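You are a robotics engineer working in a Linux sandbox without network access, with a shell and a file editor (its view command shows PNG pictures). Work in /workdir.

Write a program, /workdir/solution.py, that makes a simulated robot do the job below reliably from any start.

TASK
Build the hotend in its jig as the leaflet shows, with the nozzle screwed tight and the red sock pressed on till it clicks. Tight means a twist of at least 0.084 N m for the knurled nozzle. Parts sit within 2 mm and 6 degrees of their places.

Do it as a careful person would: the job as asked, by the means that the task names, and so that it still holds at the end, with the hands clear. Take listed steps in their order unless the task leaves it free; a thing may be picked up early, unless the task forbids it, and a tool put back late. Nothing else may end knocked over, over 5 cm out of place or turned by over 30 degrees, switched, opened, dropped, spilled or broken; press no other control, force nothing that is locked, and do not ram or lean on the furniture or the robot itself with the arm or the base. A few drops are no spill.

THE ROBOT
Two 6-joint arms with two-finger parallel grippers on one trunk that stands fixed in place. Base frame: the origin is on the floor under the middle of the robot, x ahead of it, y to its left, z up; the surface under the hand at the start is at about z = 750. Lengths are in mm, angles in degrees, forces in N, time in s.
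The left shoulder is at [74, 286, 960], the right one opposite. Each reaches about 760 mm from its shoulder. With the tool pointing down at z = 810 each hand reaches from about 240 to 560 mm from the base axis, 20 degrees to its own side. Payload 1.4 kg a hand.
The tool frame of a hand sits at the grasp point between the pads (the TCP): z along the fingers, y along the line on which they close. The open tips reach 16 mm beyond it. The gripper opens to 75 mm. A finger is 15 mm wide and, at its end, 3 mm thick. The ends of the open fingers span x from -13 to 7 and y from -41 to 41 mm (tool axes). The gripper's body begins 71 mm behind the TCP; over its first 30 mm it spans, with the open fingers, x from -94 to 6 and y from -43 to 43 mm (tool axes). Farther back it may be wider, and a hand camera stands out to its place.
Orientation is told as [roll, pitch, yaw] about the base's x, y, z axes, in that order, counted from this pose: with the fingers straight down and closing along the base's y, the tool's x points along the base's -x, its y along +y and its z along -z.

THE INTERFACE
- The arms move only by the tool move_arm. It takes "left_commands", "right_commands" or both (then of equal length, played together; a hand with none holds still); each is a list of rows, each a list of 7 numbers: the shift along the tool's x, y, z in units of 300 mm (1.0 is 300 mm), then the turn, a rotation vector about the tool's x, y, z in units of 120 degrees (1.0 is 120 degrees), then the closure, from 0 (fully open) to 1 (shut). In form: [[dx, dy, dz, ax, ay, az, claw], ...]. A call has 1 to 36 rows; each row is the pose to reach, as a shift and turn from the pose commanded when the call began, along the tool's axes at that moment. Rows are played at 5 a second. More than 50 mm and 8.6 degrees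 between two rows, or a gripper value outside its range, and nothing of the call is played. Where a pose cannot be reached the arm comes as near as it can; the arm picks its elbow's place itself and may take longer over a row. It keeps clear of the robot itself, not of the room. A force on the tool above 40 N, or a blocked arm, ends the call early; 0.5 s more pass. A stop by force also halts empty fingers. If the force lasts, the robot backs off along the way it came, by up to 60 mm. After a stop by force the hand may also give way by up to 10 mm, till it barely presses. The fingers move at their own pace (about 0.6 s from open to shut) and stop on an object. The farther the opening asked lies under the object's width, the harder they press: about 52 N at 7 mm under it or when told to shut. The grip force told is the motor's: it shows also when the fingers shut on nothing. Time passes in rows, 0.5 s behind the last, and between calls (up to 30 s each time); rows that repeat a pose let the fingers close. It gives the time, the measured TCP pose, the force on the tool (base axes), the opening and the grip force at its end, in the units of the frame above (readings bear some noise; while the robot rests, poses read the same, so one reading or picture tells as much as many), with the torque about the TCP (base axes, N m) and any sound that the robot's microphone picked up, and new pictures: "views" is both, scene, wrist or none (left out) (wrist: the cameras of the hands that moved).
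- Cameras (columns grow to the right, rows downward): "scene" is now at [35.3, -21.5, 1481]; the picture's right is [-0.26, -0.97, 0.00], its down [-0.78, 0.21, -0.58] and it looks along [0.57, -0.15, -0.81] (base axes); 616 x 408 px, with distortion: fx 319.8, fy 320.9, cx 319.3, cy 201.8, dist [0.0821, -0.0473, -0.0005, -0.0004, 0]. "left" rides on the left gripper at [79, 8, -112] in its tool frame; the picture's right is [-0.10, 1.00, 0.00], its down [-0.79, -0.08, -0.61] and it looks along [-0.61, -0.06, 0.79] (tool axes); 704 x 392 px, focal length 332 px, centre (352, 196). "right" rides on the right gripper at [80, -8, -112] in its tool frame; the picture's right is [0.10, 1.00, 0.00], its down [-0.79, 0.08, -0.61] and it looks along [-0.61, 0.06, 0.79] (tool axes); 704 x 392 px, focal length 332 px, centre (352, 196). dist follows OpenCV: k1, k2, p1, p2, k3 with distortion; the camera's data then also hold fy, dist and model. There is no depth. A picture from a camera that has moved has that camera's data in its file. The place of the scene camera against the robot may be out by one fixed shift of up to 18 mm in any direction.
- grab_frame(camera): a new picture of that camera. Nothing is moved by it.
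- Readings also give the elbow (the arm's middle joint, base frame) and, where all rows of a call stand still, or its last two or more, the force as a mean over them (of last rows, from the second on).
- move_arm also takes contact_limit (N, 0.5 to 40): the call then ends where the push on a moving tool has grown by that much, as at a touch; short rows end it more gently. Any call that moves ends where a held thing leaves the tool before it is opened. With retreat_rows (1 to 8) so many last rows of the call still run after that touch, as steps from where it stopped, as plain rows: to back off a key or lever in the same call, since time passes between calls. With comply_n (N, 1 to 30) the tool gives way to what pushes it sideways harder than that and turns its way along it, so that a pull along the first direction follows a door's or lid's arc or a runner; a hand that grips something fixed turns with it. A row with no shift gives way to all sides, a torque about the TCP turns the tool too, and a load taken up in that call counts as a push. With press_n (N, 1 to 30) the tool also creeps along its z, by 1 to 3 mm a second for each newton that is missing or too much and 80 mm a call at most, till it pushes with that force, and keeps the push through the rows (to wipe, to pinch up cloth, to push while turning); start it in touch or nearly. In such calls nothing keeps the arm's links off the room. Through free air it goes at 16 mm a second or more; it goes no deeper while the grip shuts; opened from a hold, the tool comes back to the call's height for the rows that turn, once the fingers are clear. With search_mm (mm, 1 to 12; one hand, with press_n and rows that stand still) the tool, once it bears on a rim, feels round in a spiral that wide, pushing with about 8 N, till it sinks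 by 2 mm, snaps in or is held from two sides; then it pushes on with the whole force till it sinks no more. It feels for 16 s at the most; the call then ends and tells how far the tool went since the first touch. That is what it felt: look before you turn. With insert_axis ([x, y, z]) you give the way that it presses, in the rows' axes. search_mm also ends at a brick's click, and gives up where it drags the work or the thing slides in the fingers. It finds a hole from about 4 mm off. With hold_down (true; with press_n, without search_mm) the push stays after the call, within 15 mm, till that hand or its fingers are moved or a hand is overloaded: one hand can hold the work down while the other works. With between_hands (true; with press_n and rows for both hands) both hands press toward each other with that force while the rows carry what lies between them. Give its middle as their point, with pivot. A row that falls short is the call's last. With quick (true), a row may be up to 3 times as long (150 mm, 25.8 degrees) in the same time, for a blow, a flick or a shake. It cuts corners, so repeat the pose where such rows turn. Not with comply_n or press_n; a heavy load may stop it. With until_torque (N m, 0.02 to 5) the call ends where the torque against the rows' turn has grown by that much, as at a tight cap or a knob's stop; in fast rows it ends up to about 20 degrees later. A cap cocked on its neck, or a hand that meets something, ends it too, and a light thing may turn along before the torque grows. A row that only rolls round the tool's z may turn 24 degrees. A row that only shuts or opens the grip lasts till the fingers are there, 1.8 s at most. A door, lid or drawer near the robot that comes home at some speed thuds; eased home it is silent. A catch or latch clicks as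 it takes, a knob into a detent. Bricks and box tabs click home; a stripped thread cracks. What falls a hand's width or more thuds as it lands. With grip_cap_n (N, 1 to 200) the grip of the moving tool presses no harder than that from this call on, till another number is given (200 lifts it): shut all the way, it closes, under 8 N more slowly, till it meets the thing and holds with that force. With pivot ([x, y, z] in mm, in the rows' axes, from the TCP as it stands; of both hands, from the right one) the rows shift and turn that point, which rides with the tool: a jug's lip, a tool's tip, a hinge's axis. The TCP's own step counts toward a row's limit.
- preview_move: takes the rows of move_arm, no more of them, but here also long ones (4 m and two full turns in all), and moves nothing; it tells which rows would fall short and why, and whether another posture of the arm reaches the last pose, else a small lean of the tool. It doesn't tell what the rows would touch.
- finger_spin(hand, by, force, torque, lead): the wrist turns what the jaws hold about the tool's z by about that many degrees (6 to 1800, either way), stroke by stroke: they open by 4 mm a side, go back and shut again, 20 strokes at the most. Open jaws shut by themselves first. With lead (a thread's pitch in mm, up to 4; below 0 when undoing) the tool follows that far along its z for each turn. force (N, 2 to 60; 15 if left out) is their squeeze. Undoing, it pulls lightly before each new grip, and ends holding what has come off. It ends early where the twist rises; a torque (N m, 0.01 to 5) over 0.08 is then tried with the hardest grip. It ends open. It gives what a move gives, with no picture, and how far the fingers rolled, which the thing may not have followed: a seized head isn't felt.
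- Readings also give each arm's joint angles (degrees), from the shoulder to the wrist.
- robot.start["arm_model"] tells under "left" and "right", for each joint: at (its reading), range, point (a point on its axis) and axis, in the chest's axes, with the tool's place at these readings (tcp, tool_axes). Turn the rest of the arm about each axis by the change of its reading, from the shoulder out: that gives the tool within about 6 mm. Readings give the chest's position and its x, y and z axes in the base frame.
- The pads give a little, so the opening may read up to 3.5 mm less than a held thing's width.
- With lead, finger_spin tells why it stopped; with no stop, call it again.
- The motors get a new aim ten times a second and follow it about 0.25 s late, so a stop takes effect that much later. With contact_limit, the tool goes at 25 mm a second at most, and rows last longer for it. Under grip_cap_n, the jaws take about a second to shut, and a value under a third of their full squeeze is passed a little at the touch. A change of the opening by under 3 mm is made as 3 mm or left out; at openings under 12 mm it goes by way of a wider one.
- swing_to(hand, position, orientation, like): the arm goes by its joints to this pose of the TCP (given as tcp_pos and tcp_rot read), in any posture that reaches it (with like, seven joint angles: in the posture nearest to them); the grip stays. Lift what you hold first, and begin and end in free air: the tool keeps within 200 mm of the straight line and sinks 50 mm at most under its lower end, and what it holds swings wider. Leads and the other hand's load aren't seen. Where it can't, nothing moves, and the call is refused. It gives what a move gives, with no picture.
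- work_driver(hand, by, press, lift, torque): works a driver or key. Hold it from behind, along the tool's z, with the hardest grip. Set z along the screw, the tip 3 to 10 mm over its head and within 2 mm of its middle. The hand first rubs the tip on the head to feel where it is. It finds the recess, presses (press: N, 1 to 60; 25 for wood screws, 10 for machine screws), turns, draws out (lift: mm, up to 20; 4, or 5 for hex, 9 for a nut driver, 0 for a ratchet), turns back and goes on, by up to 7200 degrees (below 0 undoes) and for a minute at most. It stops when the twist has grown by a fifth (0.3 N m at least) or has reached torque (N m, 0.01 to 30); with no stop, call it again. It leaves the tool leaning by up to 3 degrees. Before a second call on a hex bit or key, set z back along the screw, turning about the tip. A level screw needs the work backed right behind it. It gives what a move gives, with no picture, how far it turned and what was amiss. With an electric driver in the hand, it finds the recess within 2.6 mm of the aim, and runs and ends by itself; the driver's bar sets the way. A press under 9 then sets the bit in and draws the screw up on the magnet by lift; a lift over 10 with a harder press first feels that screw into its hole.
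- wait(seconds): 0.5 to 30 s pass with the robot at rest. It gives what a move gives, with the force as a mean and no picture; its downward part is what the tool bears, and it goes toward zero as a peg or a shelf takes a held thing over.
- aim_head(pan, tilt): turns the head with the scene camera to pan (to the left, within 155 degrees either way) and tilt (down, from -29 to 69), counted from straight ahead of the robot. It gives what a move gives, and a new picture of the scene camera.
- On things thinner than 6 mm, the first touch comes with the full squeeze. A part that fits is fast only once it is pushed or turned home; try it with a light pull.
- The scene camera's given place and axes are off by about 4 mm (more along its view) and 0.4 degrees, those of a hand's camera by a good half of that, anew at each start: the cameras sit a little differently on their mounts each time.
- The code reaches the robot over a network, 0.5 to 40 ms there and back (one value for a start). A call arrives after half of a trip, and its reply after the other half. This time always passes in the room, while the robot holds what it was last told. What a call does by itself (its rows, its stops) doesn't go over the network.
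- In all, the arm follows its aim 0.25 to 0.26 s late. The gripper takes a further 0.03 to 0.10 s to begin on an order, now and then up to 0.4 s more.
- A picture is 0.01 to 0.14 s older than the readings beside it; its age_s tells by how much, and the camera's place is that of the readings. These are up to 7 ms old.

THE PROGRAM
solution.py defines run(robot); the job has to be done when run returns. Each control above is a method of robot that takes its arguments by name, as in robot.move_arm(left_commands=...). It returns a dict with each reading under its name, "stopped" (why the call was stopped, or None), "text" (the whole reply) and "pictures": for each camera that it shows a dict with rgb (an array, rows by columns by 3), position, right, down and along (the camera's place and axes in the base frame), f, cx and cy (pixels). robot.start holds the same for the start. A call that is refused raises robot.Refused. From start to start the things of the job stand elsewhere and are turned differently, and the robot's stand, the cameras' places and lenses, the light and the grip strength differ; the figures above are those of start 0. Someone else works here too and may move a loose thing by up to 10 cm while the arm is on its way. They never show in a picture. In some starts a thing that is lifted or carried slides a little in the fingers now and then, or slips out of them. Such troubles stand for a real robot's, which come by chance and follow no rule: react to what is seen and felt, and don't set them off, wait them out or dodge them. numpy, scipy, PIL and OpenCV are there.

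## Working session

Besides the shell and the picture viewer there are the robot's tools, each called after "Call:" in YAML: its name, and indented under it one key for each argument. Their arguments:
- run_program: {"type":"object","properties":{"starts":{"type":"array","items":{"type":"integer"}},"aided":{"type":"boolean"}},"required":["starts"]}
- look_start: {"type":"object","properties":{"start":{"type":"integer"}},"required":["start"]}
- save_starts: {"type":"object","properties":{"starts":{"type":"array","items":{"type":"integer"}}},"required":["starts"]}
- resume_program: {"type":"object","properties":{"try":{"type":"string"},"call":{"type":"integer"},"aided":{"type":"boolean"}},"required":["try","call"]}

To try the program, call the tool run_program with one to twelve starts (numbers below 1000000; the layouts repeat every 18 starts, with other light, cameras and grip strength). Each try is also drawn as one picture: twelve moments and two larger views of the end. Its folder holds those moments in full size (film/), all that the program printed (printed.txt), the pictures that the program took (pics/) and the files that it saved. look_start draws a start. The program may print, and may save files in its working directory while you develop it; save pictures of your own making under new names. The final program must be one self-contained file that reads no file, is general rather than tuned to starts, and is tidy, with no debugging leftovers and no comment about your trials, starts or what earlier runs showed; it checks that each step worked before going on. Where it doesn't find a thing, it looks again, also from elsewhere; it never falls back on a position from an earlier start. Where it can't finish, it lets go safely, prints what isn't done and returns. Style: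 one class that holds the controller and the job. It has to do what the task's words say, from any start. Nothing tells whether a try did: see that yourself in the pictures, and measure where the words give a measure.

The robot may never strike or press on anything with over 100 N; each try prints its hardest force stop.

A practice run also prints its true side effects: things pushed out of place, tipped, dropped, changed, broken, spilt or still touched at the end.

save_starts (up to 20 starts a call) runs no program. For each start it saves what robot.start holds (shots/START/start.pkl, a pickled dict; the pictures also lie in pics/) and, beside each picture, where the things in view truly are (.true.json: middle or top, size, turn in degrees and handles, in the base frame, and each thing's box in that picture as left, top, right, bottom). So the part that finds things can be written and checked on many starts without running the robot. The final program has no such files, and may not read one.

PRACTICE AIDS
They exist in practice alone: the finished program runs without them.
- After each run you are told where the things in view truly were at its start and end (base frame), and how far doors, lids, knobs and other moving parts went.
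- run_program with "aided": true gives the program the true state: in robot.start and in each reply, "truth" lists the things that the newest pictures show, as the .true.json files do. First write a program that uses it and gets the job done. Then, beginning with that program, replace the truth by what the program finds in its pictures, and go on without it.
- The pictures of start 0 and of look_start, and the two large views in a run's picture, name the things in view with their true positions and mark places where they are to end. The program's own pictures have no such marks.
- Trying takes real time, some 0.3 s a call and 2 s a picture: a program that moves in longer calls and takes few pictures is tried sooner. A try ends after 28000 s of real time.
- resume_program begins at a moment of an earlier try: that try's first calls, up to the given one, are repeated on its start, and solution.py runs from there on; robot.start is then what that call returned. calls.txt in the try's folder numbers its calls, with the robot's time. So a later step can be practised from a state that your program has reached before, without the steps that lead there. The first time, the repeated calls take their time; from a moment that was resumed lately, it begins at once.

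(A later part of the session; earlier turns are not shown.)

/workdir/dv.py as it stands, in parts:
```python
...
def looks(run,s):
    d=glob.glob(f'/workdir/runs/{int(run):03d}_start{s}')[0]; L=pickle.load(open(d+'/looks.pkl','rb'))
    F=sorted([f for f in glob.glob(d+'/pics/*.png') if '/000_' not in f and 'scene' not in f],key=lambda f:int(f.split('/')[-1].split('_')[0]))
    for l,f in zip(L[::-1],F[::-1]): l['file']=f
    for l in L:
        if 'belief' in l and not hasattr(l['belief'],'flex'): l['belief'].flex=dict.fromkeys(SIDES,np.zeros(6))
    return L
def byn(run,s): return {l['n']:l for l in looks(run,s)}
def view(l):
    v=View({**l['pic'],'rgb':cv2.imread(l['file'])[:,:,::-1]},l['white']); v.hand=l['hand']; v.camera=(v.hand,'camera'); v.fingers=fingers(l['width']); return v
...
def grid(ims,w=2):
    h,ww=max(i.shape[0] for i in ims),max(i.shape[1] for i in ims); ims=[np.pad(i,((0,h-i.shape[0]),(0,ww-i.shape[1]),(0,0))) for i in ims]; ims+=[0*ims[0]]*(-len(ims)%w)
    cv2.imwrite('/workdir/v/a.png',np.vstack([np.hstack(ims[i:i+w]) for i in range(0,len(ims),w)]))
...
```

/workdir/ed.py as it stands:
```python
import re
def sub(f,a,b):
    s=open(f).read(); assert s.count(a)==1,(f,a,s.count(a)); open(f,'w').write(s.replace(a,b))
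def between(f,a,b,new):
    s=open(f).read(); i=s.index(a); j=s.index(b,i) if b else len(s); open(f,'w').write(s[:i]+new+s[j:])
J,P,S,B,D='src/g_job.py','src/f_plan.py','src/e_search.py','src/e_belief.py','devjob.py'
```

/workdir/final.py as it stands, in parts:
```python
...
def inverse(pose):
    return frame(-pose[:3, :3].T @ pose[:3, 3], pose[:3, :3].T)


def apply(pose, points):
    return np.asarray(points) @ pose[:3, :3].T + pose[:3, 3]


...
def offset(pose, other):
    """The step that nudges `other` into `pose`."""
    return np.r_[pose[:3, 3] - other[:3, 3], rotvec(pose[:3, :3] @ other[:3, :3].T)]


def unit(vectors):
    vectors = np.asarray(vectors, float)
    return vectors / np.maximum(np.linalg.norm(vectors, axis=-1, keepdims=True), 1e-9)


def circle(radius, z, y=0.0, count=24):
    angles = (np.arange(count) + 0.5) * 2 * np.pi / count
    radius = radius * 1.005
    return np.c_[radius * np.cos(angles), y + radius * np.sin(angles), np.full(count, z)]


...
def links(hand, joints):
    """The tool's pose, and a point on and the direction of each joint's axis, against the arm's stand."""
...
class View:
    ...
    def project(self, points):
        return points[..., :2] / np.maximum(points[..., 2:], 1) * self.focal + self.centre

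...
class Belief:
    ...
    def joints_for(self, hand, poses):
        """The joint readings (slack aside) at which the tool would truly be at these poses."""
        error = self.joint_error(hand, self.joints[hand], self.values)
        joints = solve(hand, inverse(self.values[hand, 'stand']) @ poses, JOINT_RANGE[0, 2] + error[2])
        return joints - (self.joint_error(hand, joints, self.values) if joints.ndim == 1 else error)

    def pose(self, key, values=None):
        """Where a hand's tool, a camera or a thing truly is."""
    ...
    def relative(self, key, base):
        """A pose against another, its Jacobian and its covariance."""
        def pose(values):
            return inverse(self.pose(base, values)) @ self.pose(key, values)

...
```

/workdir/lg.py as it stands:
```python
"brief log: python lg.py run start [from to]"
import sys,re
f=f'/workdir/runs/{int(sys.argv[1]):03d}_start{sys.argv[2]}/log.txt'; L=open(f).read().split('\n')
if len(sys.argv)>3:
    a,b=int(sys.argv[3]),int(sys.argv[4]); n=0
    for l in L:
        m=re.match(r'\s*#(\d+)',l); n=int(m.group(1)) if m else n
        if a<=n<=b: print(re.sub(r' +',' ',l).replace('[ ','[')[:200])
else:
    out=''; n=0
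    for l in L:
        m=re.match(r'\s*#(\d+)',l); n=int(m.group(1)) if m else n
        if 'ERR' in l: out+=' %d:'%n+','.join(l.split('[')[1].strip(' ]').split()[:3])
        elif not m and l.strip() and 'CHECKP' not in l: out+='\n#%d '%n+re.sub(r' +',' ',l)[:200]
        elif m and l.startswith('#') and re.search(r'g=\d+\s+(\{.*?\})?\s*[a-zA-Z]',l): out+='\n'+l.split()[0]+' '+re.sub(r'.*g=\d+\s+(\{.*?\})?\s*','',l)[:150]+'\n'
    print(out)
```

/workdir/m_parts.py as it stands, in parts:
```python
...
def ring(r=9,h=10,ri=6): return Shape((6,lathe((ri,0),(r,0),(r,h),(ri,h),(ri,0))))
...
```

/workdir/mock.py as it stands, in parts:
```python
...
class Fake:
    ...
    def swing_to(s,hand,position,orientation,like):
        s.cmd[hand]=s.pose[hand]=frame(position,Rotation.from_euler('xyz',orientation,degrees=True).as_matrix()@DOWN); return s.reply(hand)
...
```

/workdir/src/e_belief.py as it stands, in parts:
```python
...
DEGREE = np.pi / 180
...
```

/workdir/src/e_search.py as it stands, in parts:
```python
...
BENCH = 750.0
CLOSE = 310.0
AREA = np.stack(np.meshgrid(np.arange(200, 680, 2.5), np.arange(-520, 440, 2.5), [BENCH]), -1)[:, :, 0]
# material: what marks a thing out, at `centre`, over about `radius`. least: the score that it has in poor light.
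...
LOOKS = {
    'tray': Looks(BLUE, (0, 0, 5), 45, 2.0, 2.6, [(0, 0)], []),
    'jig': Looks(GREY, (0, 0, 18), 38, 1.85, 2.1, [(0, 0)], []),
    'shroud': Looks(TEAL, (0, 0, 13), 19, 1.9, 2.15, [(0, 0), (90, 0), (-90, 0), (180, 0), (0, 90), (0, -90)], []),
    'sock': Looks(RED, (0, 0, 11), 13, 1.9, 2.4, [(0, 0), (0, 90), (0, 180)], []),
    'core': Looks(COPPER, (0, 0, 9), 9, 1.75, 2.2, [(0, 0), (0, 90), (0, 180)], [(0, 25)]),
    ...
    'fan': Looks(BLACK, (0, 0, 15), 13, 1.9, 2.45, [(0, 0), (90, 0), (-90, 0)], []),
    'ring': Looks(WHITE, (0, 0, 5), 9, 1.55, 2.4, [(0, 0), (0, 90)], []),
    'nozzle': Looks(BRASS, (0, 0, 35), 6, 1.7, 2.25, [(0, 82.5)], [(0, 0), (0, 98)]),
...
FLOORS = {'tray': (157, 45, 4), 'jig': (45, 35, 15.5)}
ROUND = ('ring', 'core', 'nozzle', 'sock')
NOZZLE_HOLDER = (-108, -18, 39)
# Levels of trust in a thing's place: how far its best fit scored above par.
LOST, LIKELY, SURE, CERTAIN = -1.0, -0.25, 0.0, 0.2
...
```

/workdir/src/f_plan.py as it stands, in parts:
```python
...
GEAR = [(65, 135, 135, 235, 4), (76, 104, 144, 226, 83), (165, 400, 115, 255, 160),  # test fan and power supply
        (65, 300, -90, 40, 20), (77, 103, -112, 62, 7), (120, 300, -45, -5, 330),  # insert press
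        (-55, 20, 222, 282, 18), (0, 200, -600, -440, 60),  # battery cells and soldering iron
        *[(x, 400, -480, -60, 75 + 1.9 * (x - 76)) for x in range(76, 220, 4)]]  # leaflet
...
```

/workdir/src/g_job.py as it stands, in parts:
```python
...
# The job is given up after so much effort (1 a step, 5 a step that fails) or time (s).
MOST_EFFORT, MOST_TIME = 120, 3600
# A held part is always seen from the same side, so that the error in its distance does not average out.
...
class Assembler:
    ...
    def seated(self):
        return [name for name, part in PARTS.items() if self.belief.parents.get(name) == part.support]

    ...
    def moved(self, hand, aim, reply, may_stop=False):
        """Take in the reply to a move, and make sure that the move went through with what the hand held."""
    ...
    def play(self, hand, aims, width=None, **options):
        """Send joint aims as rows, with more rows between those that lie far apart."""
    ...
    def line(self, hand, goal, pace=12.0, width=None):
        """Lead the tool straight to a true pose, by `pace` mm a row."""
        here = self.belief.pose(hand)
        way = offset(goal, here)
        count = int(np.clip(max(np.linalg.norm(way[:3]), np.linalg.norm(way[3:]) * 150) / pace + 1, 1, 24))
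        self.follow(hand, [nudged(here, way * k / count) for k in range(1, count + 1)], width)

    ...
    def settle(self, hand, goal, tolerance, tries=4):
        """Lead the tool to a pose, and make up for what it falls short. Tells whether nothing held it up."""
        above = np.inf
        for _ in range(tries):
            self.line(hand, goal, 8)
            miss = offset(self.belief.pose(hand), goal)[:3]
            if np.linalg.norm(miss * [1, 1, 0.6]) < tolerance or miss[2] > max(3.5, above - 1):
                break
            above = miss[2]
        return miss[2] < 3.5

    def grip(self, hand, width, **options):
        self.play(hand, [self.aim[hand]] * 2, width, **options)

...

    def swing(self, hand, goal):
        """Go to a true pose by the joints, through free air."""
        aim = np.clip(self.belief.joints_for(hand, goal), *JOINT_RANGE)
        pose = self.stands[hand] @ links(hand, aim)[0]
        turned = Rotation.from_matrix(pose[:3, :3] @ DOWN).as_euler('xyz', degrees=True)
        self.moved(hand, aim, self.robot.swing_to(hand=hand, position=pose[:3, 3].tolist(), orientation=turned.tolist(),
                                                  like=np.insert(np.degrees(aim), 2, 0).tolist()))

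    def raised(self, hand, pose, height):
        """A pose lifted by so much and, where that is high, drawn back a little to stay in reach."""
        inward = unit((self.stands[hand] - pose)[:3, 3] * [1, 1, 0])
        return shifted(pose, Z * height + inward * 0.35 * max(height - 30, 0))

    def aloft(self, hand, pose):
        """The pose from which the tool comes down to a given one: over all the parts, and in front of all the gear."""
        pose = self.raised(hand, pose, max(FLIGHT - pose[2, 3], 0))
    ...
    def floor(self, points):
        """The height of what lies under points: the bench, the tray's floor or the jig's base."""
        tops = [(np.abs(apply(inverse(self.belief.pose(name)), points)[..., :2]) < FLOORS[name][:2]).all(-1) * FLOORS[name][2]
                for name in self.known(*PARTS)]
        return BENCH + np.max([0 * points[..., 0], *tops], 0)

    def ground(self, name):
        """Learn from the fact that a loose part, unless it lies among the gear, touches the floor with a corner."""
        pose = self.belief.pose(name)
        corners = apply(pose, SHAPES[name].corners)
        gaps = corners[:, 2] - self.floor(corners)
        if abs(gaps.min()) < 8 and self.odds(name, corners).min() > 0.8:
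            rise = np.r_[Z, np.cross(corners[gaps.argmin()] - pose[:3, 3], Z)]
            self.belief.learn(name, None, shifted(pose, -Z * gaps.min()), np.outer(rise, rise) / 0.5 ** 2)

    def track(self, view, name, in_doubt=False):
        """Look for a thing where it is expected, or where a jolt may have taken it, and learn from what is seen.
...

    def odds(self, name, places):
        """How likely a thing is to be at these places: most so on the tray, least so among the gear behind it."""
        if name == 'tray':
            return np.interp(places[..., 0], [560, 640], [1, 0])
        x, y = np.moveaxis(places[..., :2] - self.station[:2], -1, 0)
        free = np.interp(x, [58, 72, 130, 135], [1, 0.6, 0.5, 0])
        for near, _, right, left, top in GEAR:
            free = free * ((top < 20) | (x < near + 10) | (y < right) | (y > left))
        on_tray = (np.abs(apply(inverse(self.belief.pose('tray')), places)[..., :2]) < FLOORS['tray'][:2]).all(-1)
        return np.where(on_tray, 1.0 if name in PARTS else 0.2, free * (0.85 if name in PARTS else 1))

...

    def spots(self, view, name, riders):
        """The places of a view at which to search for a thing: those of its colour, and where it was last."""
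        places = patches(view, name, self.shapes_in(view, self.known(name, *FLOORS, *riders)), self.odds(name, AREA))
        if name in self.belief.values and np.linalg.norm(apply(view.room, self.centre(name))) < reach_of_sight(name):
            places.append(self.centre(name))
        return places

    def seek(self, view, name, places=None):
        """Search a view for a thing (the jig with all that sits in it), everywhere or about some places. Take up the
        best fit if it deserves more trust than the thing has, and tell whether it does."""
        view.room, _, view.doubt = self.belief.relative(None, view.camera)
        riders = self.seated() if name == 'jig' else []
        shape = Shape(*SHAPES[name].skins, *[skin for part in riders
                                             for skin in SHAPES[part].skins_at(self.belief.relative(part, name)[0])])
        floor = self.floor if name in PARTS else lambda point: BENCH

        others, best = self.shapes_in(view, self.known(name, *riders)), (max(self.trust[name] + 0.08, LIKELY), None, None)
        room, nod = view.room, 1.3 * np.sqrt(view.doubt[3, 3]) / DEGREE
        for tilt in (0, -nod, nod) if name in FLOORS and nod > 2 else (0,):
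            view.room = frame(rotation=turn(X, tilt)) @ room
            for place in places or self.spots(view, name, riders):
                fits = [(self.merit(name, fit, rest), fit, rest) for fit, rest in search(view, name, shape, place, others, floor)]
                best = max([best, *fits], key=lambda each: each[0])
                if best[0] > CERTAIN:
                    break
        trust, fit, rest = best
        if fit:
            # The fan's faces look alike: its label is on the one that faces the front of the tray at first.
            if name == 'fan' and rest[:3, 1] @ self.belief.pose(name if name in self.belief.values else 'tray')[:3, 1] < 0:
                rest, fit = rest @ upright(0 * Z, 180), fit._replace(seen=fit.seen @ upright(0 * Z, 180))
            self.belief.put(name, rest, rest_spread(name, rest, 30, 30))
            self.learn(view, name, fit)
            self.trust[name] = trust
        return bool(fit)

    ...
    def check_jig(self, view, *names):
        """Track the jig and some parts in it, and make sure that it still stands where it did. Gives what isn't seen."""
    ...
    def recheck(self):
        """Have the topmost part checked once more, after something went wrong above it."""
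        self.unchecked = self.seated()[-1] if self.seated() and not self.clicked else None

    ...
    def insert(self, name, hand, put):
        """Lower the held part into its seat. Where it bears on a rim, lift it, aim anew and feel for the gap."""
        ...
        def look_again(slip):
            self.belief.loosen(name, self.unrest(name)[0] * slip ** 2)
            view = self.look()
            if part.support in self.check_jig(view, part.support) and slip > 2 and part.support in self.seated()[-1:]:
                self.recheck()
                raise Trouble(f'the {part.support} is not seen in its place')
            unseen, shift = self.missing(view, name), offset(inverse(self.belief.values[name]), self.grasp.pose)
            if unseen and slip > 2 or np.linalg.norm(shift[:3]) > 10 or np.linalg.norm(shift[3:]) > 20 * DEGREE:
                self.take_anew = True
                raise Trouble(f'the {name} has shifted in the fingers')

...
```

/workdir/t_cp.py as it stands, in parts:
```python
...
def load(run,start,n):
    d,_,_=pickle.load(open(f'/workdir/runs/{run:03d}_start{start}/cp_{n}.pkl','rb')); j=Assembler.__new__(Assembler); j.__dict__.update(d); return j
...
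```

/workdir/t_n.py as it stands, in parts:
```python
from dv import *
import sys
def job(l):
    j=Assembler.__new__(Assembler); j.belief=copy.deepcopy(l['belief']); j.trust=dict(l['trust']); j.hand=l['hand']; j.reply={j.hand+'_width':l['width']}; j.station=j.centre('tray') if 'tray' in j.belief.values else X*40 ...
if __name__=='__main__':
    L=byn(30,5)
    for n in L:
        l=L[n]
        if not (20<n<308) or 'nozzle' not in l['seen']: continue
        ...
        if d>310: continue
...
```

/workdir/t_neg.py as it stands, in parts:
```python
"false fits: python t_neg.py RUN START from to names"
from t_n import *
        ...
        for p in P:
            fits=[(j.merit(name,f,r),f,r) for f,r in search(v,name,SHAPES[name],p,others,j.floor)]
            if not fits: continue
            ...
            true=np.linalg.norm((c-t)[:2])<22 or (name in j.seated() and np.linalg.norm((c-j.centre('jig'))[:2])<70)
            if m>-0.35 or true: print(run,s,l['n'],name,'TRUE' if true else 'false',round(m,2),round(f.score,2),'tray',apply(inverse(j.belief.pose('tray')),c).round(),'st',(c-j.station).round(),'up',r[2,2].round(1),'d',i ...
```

```bash
cd /workdir; export OPENBLAS_NUM_THREADS=1; cat > e3.py <<'E'
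from ed import *
sub(S,"np.arange(200, 680, 2.5)","np.arange(220, 680, 2.5)")
sub(S,"9, 1.55, 2.4, [(0, 0), (0, 90)], [])","9, 1.55, 2.25, [(0, 0), (0, 90)], [])")
sub(S,"NOZZLE_HOLDER = (-108, -18, 39)\n","""# Where the nozzle's knurl is when it stands in its holder, and points in the tray's holders, which look like the ring.
STANDING_KNURL = (-108, -18, 39)
HOLDERS = np.array([(-108, -18, 20), (-108, -18, 10), (-80, 18, 4), (125, 0, 10), (-10, 0, 6), (5, 0, 6), (20, 0, 6)])
""")
between(J,"    def odds(","    def spots(",'''    def over(self, name, points):
        """Whether points lie over the tray or the jig."""
        if self.trust[name] < SURE:
            return np.zeros(points.shape[:-1], bool)
        return (np.abs(apply(inverse(self.belief.pose(name)), points)[..., :2]) < FLOORS[name][:2]).all(-1)

    def odds(self, name, places):
        """How likely a thing is to be at these places: most so on the tray, least so on the jig or among the gear."""
        if name == 'tray':
            return np.interp(places[..., 0], [560, 640], [1, 0])
        x, y = np.moveaxis(places[..., :2] - self.station[:2], -1, 0)
        free = np.interp(x, [58, 72, 130, 135], [1, 0.6, 0.5, 0])
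        for near, _, right, left, top in GEAR:
            free = free * ((top < 20) | (x < near + 10) | (y < right) | (y > left))
        if name == 'jig':
            return np.where(self.over('tray', places), 0.2, free)
        return np.select([self.over('tray', places), self.over('jig', places)], [1, 0.3], 0.85 * free)

    def merit(self, view, name, fit, rest):
        """The trust that a fit deserves, given where and how it has the thing lie."""
        centre = apply(rest, LOOKS[name].centre)
        odds, letdowns = self.odds(name, centre), sum(other == name and np.linalg.norm(place - centre) < 30
                                                      for other, place in self.letdowns)
        if name == 'nozzle' and rest[2, 2] > 0.9:
            odds *= np.linalg.norm(apply(self.belief.pose('tray'), STANDING_KNURL) - centre) < 11
        if name == 'ring':
            holders = apply(view.room @ self.belief.pose('tray'), HOLDERS)
            odds *= np.linalg.norm(np.cross(holders, unit(apply(fit.seen, LOOKS[name].centre))), axis=1).min() > 9.5
        toppled = name != 'nozzle' and rest[2, 2] < 0.8
        return fit.score - LOOKS[name].par - 0.5 * (1 - odds) - 0.15 * (toppled + min(letdowns, 2)) if odds else LOST

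''')
sub(J,"self.merit(name, fit, rest)","self.merit(view, name, fit, rest)")
between(J,"        tops = [(np.abs(apply(inverse(self.belief.pose(name)), points)","    def ground(","""        return BENCH + np.max([self.over(name, points) * FLOORS[name][2] for name in FLOORS], 0)

""")
sub(J,"if abs(gaps.min()) < 8 and self.odds(name, corners).min() > 0.8:","if abs(gaps.min()) < 8 and self.odds(name, corners).min() > 0.8:")
sub(J,"unless it lies among the gear, touches","unless it lies on the jig or the gear, touches")
sub('t_neg.py',"j.merit(name,f,r)","j.merit(v,name,f,r)")
sub('t_neg.py',"if m>-0.35 or true:","if m>-0.3 and not true or true and name=='ring' and j.floor(t)==BENCH:")
E
python3 e3.py
(timeout 570 python3 t_neg.py 34 81 99 240 ring core nozzle sock shroud > /tmp/o1) & timeout 570 python3 t_neg.py 34 84 246 400 ring cooler fan > /tmp/o2; wait; cat /tmp/o1 /tmp/o2 | cut -c1-100
```

```text
34 81 99 core false -0.24 2.04 tray [106.  55.  10.] st [  57. -105.    5.] up 0.9 d 221
34 81 110 shroud false -0.26 2.12 tray [216. -33.  13.] st [ -28. -217.    8.] up -1.0 d 198
34 81 119 sock false 0.02 2.65 tray [172. -31.  12.] st [ -26. -173.    7.] up 0.0 d 189
34 81 119 shroud false -0.29 2.09 tray [178. -34.  18.] st [ -30. -179.   13.] up 0.0 d 182
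34 81 127 core false -0.2 2.1 tray [98. 53. 13.] st [ 55. -96.   8.] up 0.9 d 254
34 81 188 core false -0.22 1.98 tray [133. -11.  20.] st [  -7. -133.   15.] up 1.0 d 211
34 81 201 ring false -0.07 2.41 tray [167. -37.  20.] st [ -32. -168.   15.] up 0.0 d 284
34 81 201 nozzle false 0.03 2.36 tray [ 95. -69.  17.] st [-67. -97.  12.] up 0.1 d 262
34 84 246 ring TRUE -0.14 2.19 tray [ 141. -108.    7.] st [-112. -138.    2.] up 1.0 d 248
34 84 251 ring TRUE 0.15 2.47 tray [ 143. -105.    3.] st [-109. -140.   -2.] up 1.0 d 237
34 84 251 ring TRUE 0.13 2.46 tray [ 143. -105.    3.] st [-109. -140.   -2.] up 1.0 d 237
34 84 257 ring TRUE 0.01 2.34 tray [ 143. -106.    5.] st [-110. -140.   -0.] up 1.0 d 278
34 84 261 ring TRUE 0.15 2.48 tray [ 143. -105.    4.] st [-109. -140.   -1.] up 1.0 d 258
34 84 261 ring TRUE 0.13 2.46 tray [ 143. -105.    4.] st [-109. -140.   -1.] up 1.0 d 258
34 84 261 cooler false -0.29 1.96 tray [119.  10.  12.] st [   7. -119.    7.] up -0.1 d 312
34 84 265 ring TRUE 0.05 2.38 tray [ 144. -106.    4.] st [-110. -141.   -1.] up 1.0 d 276
34 84 269 cooler false -0.04 2.21 tray [  1. -15.  14.] st [-15.  -1.   9.] up -0.1 d 177
34 84 269 fan false -0.21 2.24 tray [ -3. -20.  20.] st [-19.   3.  15.] up 1.0 d 203
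34 84 281 ring TRUE -0.74 1.74 tray [ 148. -105.   11.] st [-110. -144.    6.] up 0.0 d 190
34 84 281 cooler false -0.22 2.03 tray [ 11. -21.  16.] st [-21. -10.  11.] up -0.1 d 170
34 84 281 fan false -0.14 2.31 tray [ 10. -17.  15.] st [-17.  -9.  10.] up 1.0 d 205
34 84 285 ring TRUE 0.08 2.4 tray [ 144. -105.    3.] st [-109. -141.   -2.] up 1.0 d 264
34 84 290 ring TRUE -0.24 2.08 tray [ 138. -104.    2.] st [-108. -135.   -3.] up 1.0 d 308
34 84 290 ring TRUE -0.24 2.09 tray [ 138. -104.    2.] st [-108. -135.   -3.] up 1.0 d 308
34 84 343 ring TRUE 0.25 2.58 tray [ 144. -105.    3.] st [-110. -140.   -2.] up 1.0 d 249
34 84 343 ring TRUE 0.25 2.58 tray [ 144. -105.    3.] st [-109. -140.   -2.] up 1.0 d 249
34 84 348 ring TRUE -0.22 2.1 tray [ 139. -103.    1.] st [-107. -135.   -4.] up 1.0 d 308
34 84 348 ring TRUE -0.22 2.1 tray [ 139. -103.    1.] st [-107. -135.   -4.] up 1.0 d 308
34 84 353 ring TRUE -0.03 2.3 tray [ 146. -104.    2.] st [-109. -142.   -3.] up 1.0 d 281
34 84 362 ring TRUE 0.34 2.67 tray [ 143. -107.    4.] st [-112. -139.   -1.] up 1.0 d 252
34 84 362 ring TRUE 0.35 2.68 tray [ 144. -107.    5.] st [-113. -140.   -0.] up 1.0 d 252
34 84 383 cooler false -0.27 2.11 tray [61. 68. 19.] st [ 66. -64.  13.] up -0.1 d 310
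34 84 393 cooler false -0.3 2.11 tray [65. 70. 18.] st [ 68. -68.  13.] up -0.1 d 311
34 84 397 fan false 0.07 2.52 tray [ -4. -15.  22.] st [-14.   5.  17.] up 1.0 d 208
```

```bash
cd /workdir; export OPENBLAS_NUM_THREADS=1; cat > t_sc.py <<'E'
from t_n import *
import collections,os
R=collections.defaultdict(list)
SEAT=dict(cooler=790,shroud=795,fan=799,ring=815,core=824,nozzle=827,sock=833.5)
for d in sorted(glob.glob('runs/03[34]_start*')):
    run,s=int(d[5:8]),d.split('start')[1]
    if not os.path.exists(d+'/looks.pkl'): continue
    for l in pickle.load(open(d+'/looks.pkl','rb')):
        b=l['belief']; held=next((n for n in PARTS if b.parents.get(n) in SIDES),None)
        for name,sc,P in l['fits']:
            if name in PARTS and b.parents.get(name)==PARTS[name].support:
                ok=abs(l['truth'][name]['centre'][2]-SEAT[name])<(4 if name=='nozzle' else 2)
                R[name,held==next((n for n in PARTS if PARTS[n].support==name and n==held),0),ok].append(sc)
            if name=='jig': R['jig',bool(held),True].append(sc)
            if name==held: R[name,'held',True].append(sc)
for k in sorted(R,key=str): print(k,len(R[k]),np.sort(R[k])[:7].round(2),np.percentile(R[k],[10,50]).round(2))
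E
python3 t_sc.py
```

```text
('cooler', 'held', True) 112 [0.54 0.57 0.66 0.66 0.67 0.68 0.68] [0.73 0.92]
('cooler', False, True) 125 [0.22 0.32 0.39 0.39 0.43 0.43 0.44] [0.56 0.74]
('cooler', True, True) 107 [-0.46 -0.11  0.19  0.25  0.33  0.39  0.41] [0.53 0.76]
('core', 'held', True) 103 [0.57 0.61 0.62 0.62 0.64 0.66 0.66] [0.71 1.08]
('core', False, False) 12 [-0.71 -0.35  0.57  0.75  0.84  0.85  0.95] [-0.26  0.9 ]
('core', False, True) 375 [0.67 0.72 0.73 0.73 0.74 0.75 0.76] [0.93 1.13]
('core', True, False) 13 [-0.75 -0.59 -0.33 -0.29 -0.29 -0.24 -0.2 ] [-0.54 -0.2 ]
('core', True, True) 93 [0.55 0.57 0.67 0.82 0.85 0.86 0.9 ] [0.95 1.1 ]
('fan', 'held', True) 104 [0.42 0.51 0.53 0.53 0.54 0.56 0.58] [0.67 0.98]
('fan', False, True) 73 [0.25 0.26 0.28 0.29 0.35 0.36 0.36] [0.37 0.86]
('jig', False, True) 924 [-0.87 -0.02 -0.02  0.01  0.03  0.04  0.05] [0.32 0.73]
('jig', True, True) 348 [-0.19 -0.17 -0.08  0.3   0.31  0.35  0.35] [0.56 0.95]
('nozzle', 'held', True) 116 [0.14 0.21 0.35 0.38 0.41 0.42 0.45] [0.5  0.89]
('nozzle', False, False) 2 [-0.87 -0.63] [-0.84 -0.75]
('nozzle', False, True) 333 [0.33 0.43 0.49 0.5  0.51 0.53 0.53] [0.67 0.86]
('ring', 'held', True) 101 [0.27 0.33 0.34 0.35 0.37 0.37 0.37] [0.42 0.75]
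('ring', False, False) 7 [-0.89 -0.44 -0.05 -0.03  0.11  0.15  0.42] [-0.62 -0.03]
('ring', False, True) 49 [0.07 0.33 0.47 0.48 0.53 0.7  0.73] [0.67 1.09]
('ring', True, False) 3 [-0.35  0.04  0.09] [-0.27  0.04]
('ring', True, True) 49 [0.05 0.1  0.24 0.27 0.32 0.33 0.33] [0.33 0.82]
('shroud', 'held', True) 101 [0.54 0.68 0.68 0.69 0.72 0.74 0.74] [0.77 1.1 ]
('shroud', False, False) 6 [-0.63 -0.19 -0.15 -0.14 -0.05 -0.04] [-0.41 -0.14]
('shroud', False, True) 832 [-0.43  0.39  0.4   0.43  0.43  0.45  0.45] [0.67 0.93]
('shroud', True, True) 74 [0.66 0.68 0.69 0.69 0.71 0.71 0.73] [0.74 0.96]
('sock', 'held', True) 69 [0.45 0.63 0.64 0.66 0.67 0.68 0.7 ] [0.71 0.95]
('sock', False, True) 51 [0.78 0.81 0.9  0.91 0.92 0.94 0.97] [0.94 1.12]
```

```bash
cd /workdir; export OPENBLAS_NUM_THREADS=1; cat > e4.py <<'E'
from ed import *
between(J,"        above = np.inf\n","    def grip(",'''        lowest = np.inf
        for _ in range(tries):
            self.line(hand, goal, 8)
            miss = offset(self.belief.pose(hand), goal)[:3]
            if np.linalg.norm(miss * [1, 1, 0.6]) < tolerance or 3.5 < lowest < miss[2] + 1:
                break
            lowest = min(lowest, miss[2])
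        return miss[2] < 3.5

''')
between(J,"    def swing(","    def raised(",'''    def swing(self, hand, goal):
        """Go to a true pose by the joints, through free air; row by row where the robot finds no way itself."""
        aim = np.clip(self.belief.joints_for(hand, goal), *JOINT_RANGE)
        pose = self.stands[hand] @ links(hand, aim)[0]
        turned = Rotation.from_matrix(pose[:3, :3] @ DOWN).as_euler('xyz', degrees=True)
        try:
            reply = self.robot.swing_to(hand=hand, position=pose[:3, 3].tolist(), orientation=turned.tolist(),
                                        like=np.insert(np.degrees(aim), 2, 0).tolist())
        except self.robot.Refused:
            rows = int(np.abs(aim - self.aim[hand]).max() / (5 * DEGREE)) + 1
            self.play(hand, np.linspace(self.aim[hand], aim, rows + 1)[1:])
        else:
            self.moved(hand, aim, reply)

''')
sub(J,"""            if part.support in self.check_jig(view, part.support) and slip > 2 and part.support in self.seated()[-1:]:
                self.recheck()
""","""            if part.support in self.check_jig(view, part.support) and slip > 2 and name in ('core', 'nozzle'):
                self.take_anew = True
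""")
sub(J,"MOST_EFFORT, MOST_TIME = 120, 3600","MOST_EFFORT, MOST_TIME = 120, 2700")
E
python3 e4.py; for s in 63 64 71 72 73 75 82 85; do echo "== $s"; python3 lg.py 34 $s | grep -E "PLAN|PRINT" | grep -v "no way" | awk '{ $0=substr($0,1,400); n=gsub(/[0-9]+:[-0-9.,]+/,""); if (n>4 || $5+0>9 || substr($5,2)+0>11 || /Setback/) print n, $0 }' | cut -c1-130 | head -12; done
```

```text
== 63
6 #98 PLAN shroud left [6.6 0. 3.6 0. ] w37+12 [ 1. -41. -0.] [-89. -40. -0.] 0s      
0 #328 PLAN nozzle left [14.8 1.5 0.4 5.7] w5.2+6 [81. 2. -6.] [40. 3. 0.] STAGE [293.4 17.7 752.6] 11s
0 #337 PRINT Setback: the fingers did not close on the nozzle as meant
5 #361 PLAN nozzle left [5.5 0. 1.8 0. ] w12.6+6 [87. 21. 2.] [-47. -59. -2.] 1s     
== 64
6 #101 PLAN shroud right [5.4 0. 1.9 0. ] w37+12 [ 2. -31. 0.] [-36. -30. 0.] 0s      
5 #148 PLAN fan right [3.9 0. 0.9 0. ] w30+12 [ 1. -43. 0.] [-36. -42. 0.] 0s     
0 #335 PLAN nozzle left [21.1 10.8 0.3 5.8] w12.6+6 [85. -0. 0.] [-60. -2. -0.] STAGE [302.6 70.1 752.6] 12s
0 #346 PRINT Setback: the fingers did not close on the nozzle as meant
0 #361 PLAN nozzle left [15.4 5.2 0.4 5.6] w12.6+6 [-92. -5. 1.] [-40. -7. 0.] STAGE [346.6 -62.3 752.6] 12s
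5 #408 PLAN nozzle right [4.4 0. 1.4 0. ] w12.6+12 [139. 27. -1.] [-16. -54. -1.] 1s     
== 71
0 #38 PLAN cooler right [22.3 1.8 2.9 10.3] w47.6+6 [-27. -50. 12.] [-34. 40. 10.] STAGE [337.8 61.3 766.8] 3s
0 #53 PLAN cooler right [20.1 0. 2.2 10.7] w47.6+6 [-27. -49. 11.] [-35. 37. 10.] STAGE [337.8 61.3 766.8] 3s
6 #134 PLAN shroud left [6.2 0. 3.2 0. ] w37+12 [ 0. -45. 0.] [-86. -44. -0.] 0s      
== 72
7 #102 PLAN shroud right [5.2 0. 1.7 0. ] w37+12 [ 4. -26. 0.] [ 8. -25. 0.] 0s       
6 #295 PLAN nozzle right [3.6 0. 0.6 0. ] w12.6+12 [ 39. -34. -0.] [ -0. -32. -2.] 1s      
== 73
11 #101 PLAN shroud right [4.5 0. 1. 0. ] w37+12 [ 15. -15. 0.] [ 68. -15. -0.] 0s           
0 #250 PRINT Setback: the fingers did not close on the core as meant
== 75
6 #126 PLAN shroud right [4.9 0. 1.4 0. ] w37+12 [90. -0. -0.] [118. 0. -0.] 0s      
0 #170 PRINT Setback: the fingers did not close on the fan as meant
0 #348 PLAN nozzle left [12.2 2.7 0.3 5.7] w12.6+12 [-69. 2. -5.] [-60. -7. 0.] STAGE [302.6 70.1 752.6] 12s
== 82
6 #96 PLAN shroud right [4.8 0. 1.3 0. ] w37+12 [ 1. -30. 0.] [-36. -30. 0.] 0s      
0 #320 PLAN nozzle left [25.6 12.8 0.6 5.7] w5.2+12 [-94. 0. -6.] [-40. -2. 0.] STAGE [346.6 -62.3 752.6] 11s
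0 #335 PLAN nozzle left [12.8 0. 0.4 5.9] w5.2+12 [-96. -1. 4.] [-40. -2. 0.] STAGE [346.6 17.7 752.6] 11s
== 85
19 #131 PLAN shroud right [5. 0. 1.5 0. ] w37+12 [110. -5. -0.] [76. -5. 0.] 0s                   
6 #256 PLAN fan right [3.9 0. 0.9 0. ] w30+12 [110. 0. -1.] [76. 1. -1.] 0s      
```

```bash
cd /workdir; export OPENBLAS_NUM_THREADS=1; cat > t_mv.py <<'E'
from t_n import *
import os
for d in sorted(glob.glob('runs/%s_start*'%sys.argv[1])):
    if not os.path.exists(d+'/looks.pkl'): continue
    last={}; washeld={}; out=[]
    L=pickle.load(open(d+'/looks.pkl','rb'))
    for l in L:
        b=l['belief']
        for n in PARTS:
            if b.parents.get(n) in SIDES: washeld[n]=l['n']
        for n in l['seen']:
            if not n: continue
            c=np.array(l['truth'][n]['centre'])
            if n in last and np.linalg.norm(c-last[n][1])>14 and not b.parents.get(n):
                st=np.array(L[-1]['truth']['tray']['centre'])
                if washeld.get(n,-1)<last[n][0]: out.append(f"{n}@{last[n][0]}-{l['n']} MOVED {last[n][1].round()}->{c.round()}")
                elif l['trust'][n]<0: out.append(f"{n}@{last[n][0]}-{l['n']} DROP {last[n][1].round()}->{c.round()} rel {(c-st)[:2].round()} tilt {l['truth'][n]['tilt']}")
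            last[n]=l['n'],c
    print(d[5:],' | '.join(out).replace('. ',' ').replace('.]',']')[:420])
E
python3 t_mv.py '03[134]'
```

```text
031_start36 shroud@86-89 MOVED [ 534 -112  767]->[ 528 -141  767]
031_start37 nozzle@223-229 MOVED [506 113 761]->[481 134 756]
031_start38 cooler@53-60 DROP [477 -69 805]->[566 -73 767] rel [  88 -129] tilt 98
031_start40 sock@398-404 MOVED [550  65 765]->[549  64 782] | sock@404-409 MOVED [549  64 782]->[540  86 767]
031_start42 sock@25-30 MOVED [412 237 765]->[441 227 765] | core@194-200 MOVED [447 185 762]->[451 139 762] | nozzle@194-200 MOVED [483 196 759]->[496 203 756] | sock@194-200 MOVED [441 227 765]->[445 182 765] | tray@194-200 MOVED [429 105 763]->[432  58 763]
031_start44 ring@299-303 MOVED [318 -41 755]->[361 -23 755] | ring@303-309 MOVED [361 -23 755]->[381 -16 755]
031_start45 ring@175-179 MOVED [463 200 759]->[469 230 759]
031_start46 
031_start48 
031_start49 
031_start50 
031_start51 
033_start56 
033_start59 
033_start60 nozzle@141-149 MOVED [483 196 759]->[497 204 756]
033_start61 shroud@78-82 MOVED [529 -57 767]->[528 -87 767]
033_start62 
033_start63 
033_start64 cooler@25-30 MOVED [470 -24 774]->[455  64 764] | cooler@52-60 DROP [452  65 789]->[460  51 764] rel [-69  -4] tilt 98 | cooler@79-85 DROP [461  50 790]->[ 373 -187  764] rel [-156 -242] tilt 98
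033_start65 
033_start68 
033_start69 
033_start70 
033_start71 core@352-356 MOVED [561 224 762]->[536 185 762]
034_start53 ring@260-265 MOVED [310  37 755]->[281 -10 755] | ring@265-268 MOVED [281 -10 755]->[261 -42 755]
034_start63 
034_start64 
034_start71 
034_start72 
034_start73 nozzle@204-209 MOVED [505 113 761]->[484 132 756]
034_start75 
034_start76 core@358-362 MOVED [321 -43 758]->[371 -55 758]
034_start81 cooler@52-57 DROP [512  41 804]->[562 -26 767] rel [  83 -181] tilt 98 | jig@99-103 MOVED [493 -93 772]->[445 -55 772]
034_start82 
034_start84 ring@235-240 MOVED [317  50 755]->[372  14 755]
034_start85 
```

```bash
cd /workdir; export OPENBLAS_NUM_THREADS=1; ls shots | head -30 | tr '\n' ' '; python3 - <<'E'
import json,glob
for d in sorted(glob.glob('shots/*'),key=lambda d:int(d.split('/')[1]))[:18]:
    T={}
    for f in glob.glob(d+'/**/*.true.json',recursive=True):
        j=json.load(open(f)); j=j if isinstance(j,list) else j.get('things',j.get('truth'))
        for t in j: T[t['name']]=t
    if d.endswith('/0'):
        for n,t in T.items(): print(n,{k:v for k,v in t.items() if k not in('name','box')})
    tr=T['hotend tray']['centre']; lf=[t for n,t in T.items() if 'leaflet' in n][0]; jg=T['hotend jig']['centre']
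    print(d,tr,[round(a-b) for a,b in zip(lf['centre'],tr)],lf.get('yaw'),lf.get('tilt'),'jig',[round(a-b) for a,b in zip(jg,tr)])
E
python3 lg.py 31 38 | head -20 | cut -c1-200
```

```text
0 1 10 11 12 13 14 15 16 17 2 3 4 5 6 7 8 9 hotend jig {'centre': [517.0, -348.0, 772.0], 'size': [90.0, 70.0, 45.0], 'yaw': -83.0, 'tilt': 0, 'foot_top_z': [750.0, 795.0]}
finned cooler {'centre': [503.0, -191.0, 778.0], 'size': [36.0, 30.0, 48.0], 'yaw': -74.0, 'tilt': 0, 'foot_top_z': [754.0, 802.0]}
fan shroud {'centre': [535.0, -112.0, 767.0], 'size': [37.0, 42.0, 27.0], 'yaw': -86.0, 'tilt': 0, 'foot_top_z': [754.0, 781.0]}
small fan {'centre': [531.0, -55.0, 769.0], 'size': [30.0, 10.0, 30.0], 'yaw': -86.0, 'tilt': 1, 'foot_top_z': [754.0, 784.0]}
insulator ring {'centre': [512.0, -6.0, 759.0], 'size': [18.0, 18.0, 10.0], 'yaw': -86.0, 'tilt': 0, 'foot_top_z': [754.0, 764.0]}
heater core {'centre': [564.0, 15.0, 762.0], 'size': [20.0, 20.0, 16.0], 'yaw': 80.0, 'tilt': 5, 'foot_top_z': [753.0, 771.0]}
knurled nozzle {'centre': [506.0, 57.0, 776.0], 'size': [13.0, 13.0, 44.0], 'yaw': -86.0, 'tilt': 0, 'foot_top_z': [754.0, 798.0]}
silicone sock {'centre': [538.0, 87.0, 765.0], 'size': [26.0, 26.0, 22.0], 'yaw': -86.0, 'tilt': 0, 'foot_top_z': [754.0, 776.0]}
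battery cell {'centre': [520.0, 225.0, 759.0], 'size': [65.0, 18.0, 17.0], 'yaw': 0.0, 'tilt': 0, 'foot_top_z': [750.0, 767.0]}
hotend tray {'centre': [531.0, -50.0, 763.0], 'size': [320.0, 96.0, 26.0], 'yaw': -86.0, 'tilt': 0, 'foot_top_z': [750.0, 776.0]}
test fan {'centre': [619.0, 140.0, 792.0], 'moves': 'turns', 'axis': [-1.0, 0.0, 0.0], 'pivot': [627.0, 140.0, 792.0], 'now': 0.0, 'shut_open': [0.0, 360.0]}
leaflet {'centre': [676.0, -315.0, 919.0], 'size': [420.0, 143.0, 338.0], 'yaw': -90.0, 'tilt': 0, 'foot_top_z': [750.0, 1088.0]}
pasted board {'centre': [525.0, 300.0, 756.0], 'size': [70.0, 50.0, 12.0], 'yaw': -86.0, 'tilt': 0, 'foot_top_z': [750.0, 762.0]}
shots/0 [531.0, -50.0, 763.0] [145, -265, 156] -90.0 0 jig [-14, -298, 9]
shots/1 [534.0, -52.0, 763.0] [142, -263, 156] -90.0 0 jig [-23, -259, 9]
shots/2 [479.0, 55.0, 763.0] [147, -270, 156] -90.0 0 jig [-34, -248, 9]
shots/3 [479.0, 5.0, 763.0] [147, -270, 156] -90.0 0 jig [7, -227, 9]
shots/4 [529.0, -45.0, 763.0] [147, -270, 156] -90.0 0 jig [-3, -232, 9]
shots/5 [432.0, -49.0, 763.0] [144, -266, 156] -90.0 0 jig [6, -225, 9]
shots/6 [429.0, 105.0, 763.0] [147, -270, 156] -90.0 0 jig [-48, -279, 9]
shots/7 [529.0, 5.0, 763.0] [147, -270, 156] -90.0 0 jig [-44, -270, 9]
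shots/8 [529.0, 5.0, 763.0] [147, -270, 156] -90.0 0 jig [6, -289, 9]
shots/9 [479.0, 155.0, 763.0] [147, -270, 156] -90.0 0 jig [14, -248, 9]
shots/10 [529.0, 55.0, 763.0] [147, -270, 156] -90.0 0 jig [-26, -266, 9]
shots/11 [479.0, 105.0, 763.0] [147, -270, 156] -90.0 0 jig [-1, -245, 9]
shots/12 [479.0, 155.0, 763.0] [147, -270, 156] -90.0 0 jig [2, -292, 9]
shots/13 [520.0, 54.0, 763.0] [156, -269, 156] -90.0 0 jig [-38, -271, 9]
shots/14 [429.0, 155.0, 763.0] [147, -270, 156] -90.0 0 jig [-14, -277, 9]
shots/15 [520.0, 1.0, 763.0] [156, -266, 156] -90.0 0 jig [-19, -273, 9]
shots/16 [466.0, -50.0, 763.0] [160, -265, 156] -90.0 0 jig [-36, -295, 9]
shots/17 [529.0, 155.0, 763.0] [147, -270, 156] -90.0 0 jig [-28, -247, 9]

#30 STEP cooler #30
#39 PLAN cooler right [3.5 0.2 0.2 0. ] w28+12 [ -0. -25. -0.] [ 77. -25. 0.] 0s
#53 STEP cooler held #53
#53 PLAN cooler right [3.3 0. 0.3 0. ] w28+12 [ -0. -25. -0.] [ 76. -26. 1.] 0s
#54 stopped in row 4 (right hand): the held thing left the tool; the commanded pose is now the measured one

#54 PRINT Setback: the cooler slipped out of the fingers
#57 STEP cooler #57
#115 STEP cooler #115
#124 PRINT Setback: no grasp of the cooler is in reach
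#127 STEP cooler #127
#134 PRINT Setback: no grasp of the cooler is in reach
#137 STEP cooler #137
#144 PRINT Setback: no grasp of the cooler is in reach
#147 STEP cooler #147
#154 PRINT Setback: no grasp of the cooler is in reach
#157 STEP cooler #157
#164 PRINT Setback: no grasp of the cooler is in reach
#167 STEP cooler #167
```

```bash
cd /workdir; export OPENBLAS_NUM_THREADS=1; cat > t_lf.py <<'E'
from t_n import *
ims=[]
for run,s,n in ((34,81,87),(34,81,93),(34,81,60),(34,76,72)):
    l=byn(run,s)[n]; j=job(l); v=view(l)
    for k in ('jig','tray'): j.track(v,k)
    room=j.belief.relative(None,v.camera)[0]
    off=j.centre('jig')-l['truth']['jig']['centre']; off[2]=0; off=(j.belief.pose('jig')[:3,3]-l['truth']['jig']['centre'])*[1,1,0]
    st=np.r_[l['truth']['tray']['centre'][:2],BENCH]+off
    im=cv2.resize((255*(v.rgb[:,:,::-1]/255.)**.55).astype(np.uint8),None,fx=1,fy=1)
    def line(a,b,c):
        for p in np.linspace(a,b,120):
            q=apply(room,st+p)
            if q[2]>20: u=v.project(q); cv2.circle(im,(int(u[0]+.5),int(u[1]+.5)),0,c)
    line([75.5,-60,75],[75.5,-480,75],(0,0,255)); line([75.5,-60,75],[218,-60,338],(0,0,255))
    line([75.5,-60,65],[75.5,-480,65],(255,0,0))
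    for x in (100,120): line([x,-100,0],[x,-440,0],(0,255,0))
    for y in (-200,-340): line([90,y,0],[160,y,0],(0,255,255))
    ims.append(np.ascontiguousarray(im[::-1,::-1]))
grid(ims)
E
python3 t_lf.py
```

```text
(no output)
```

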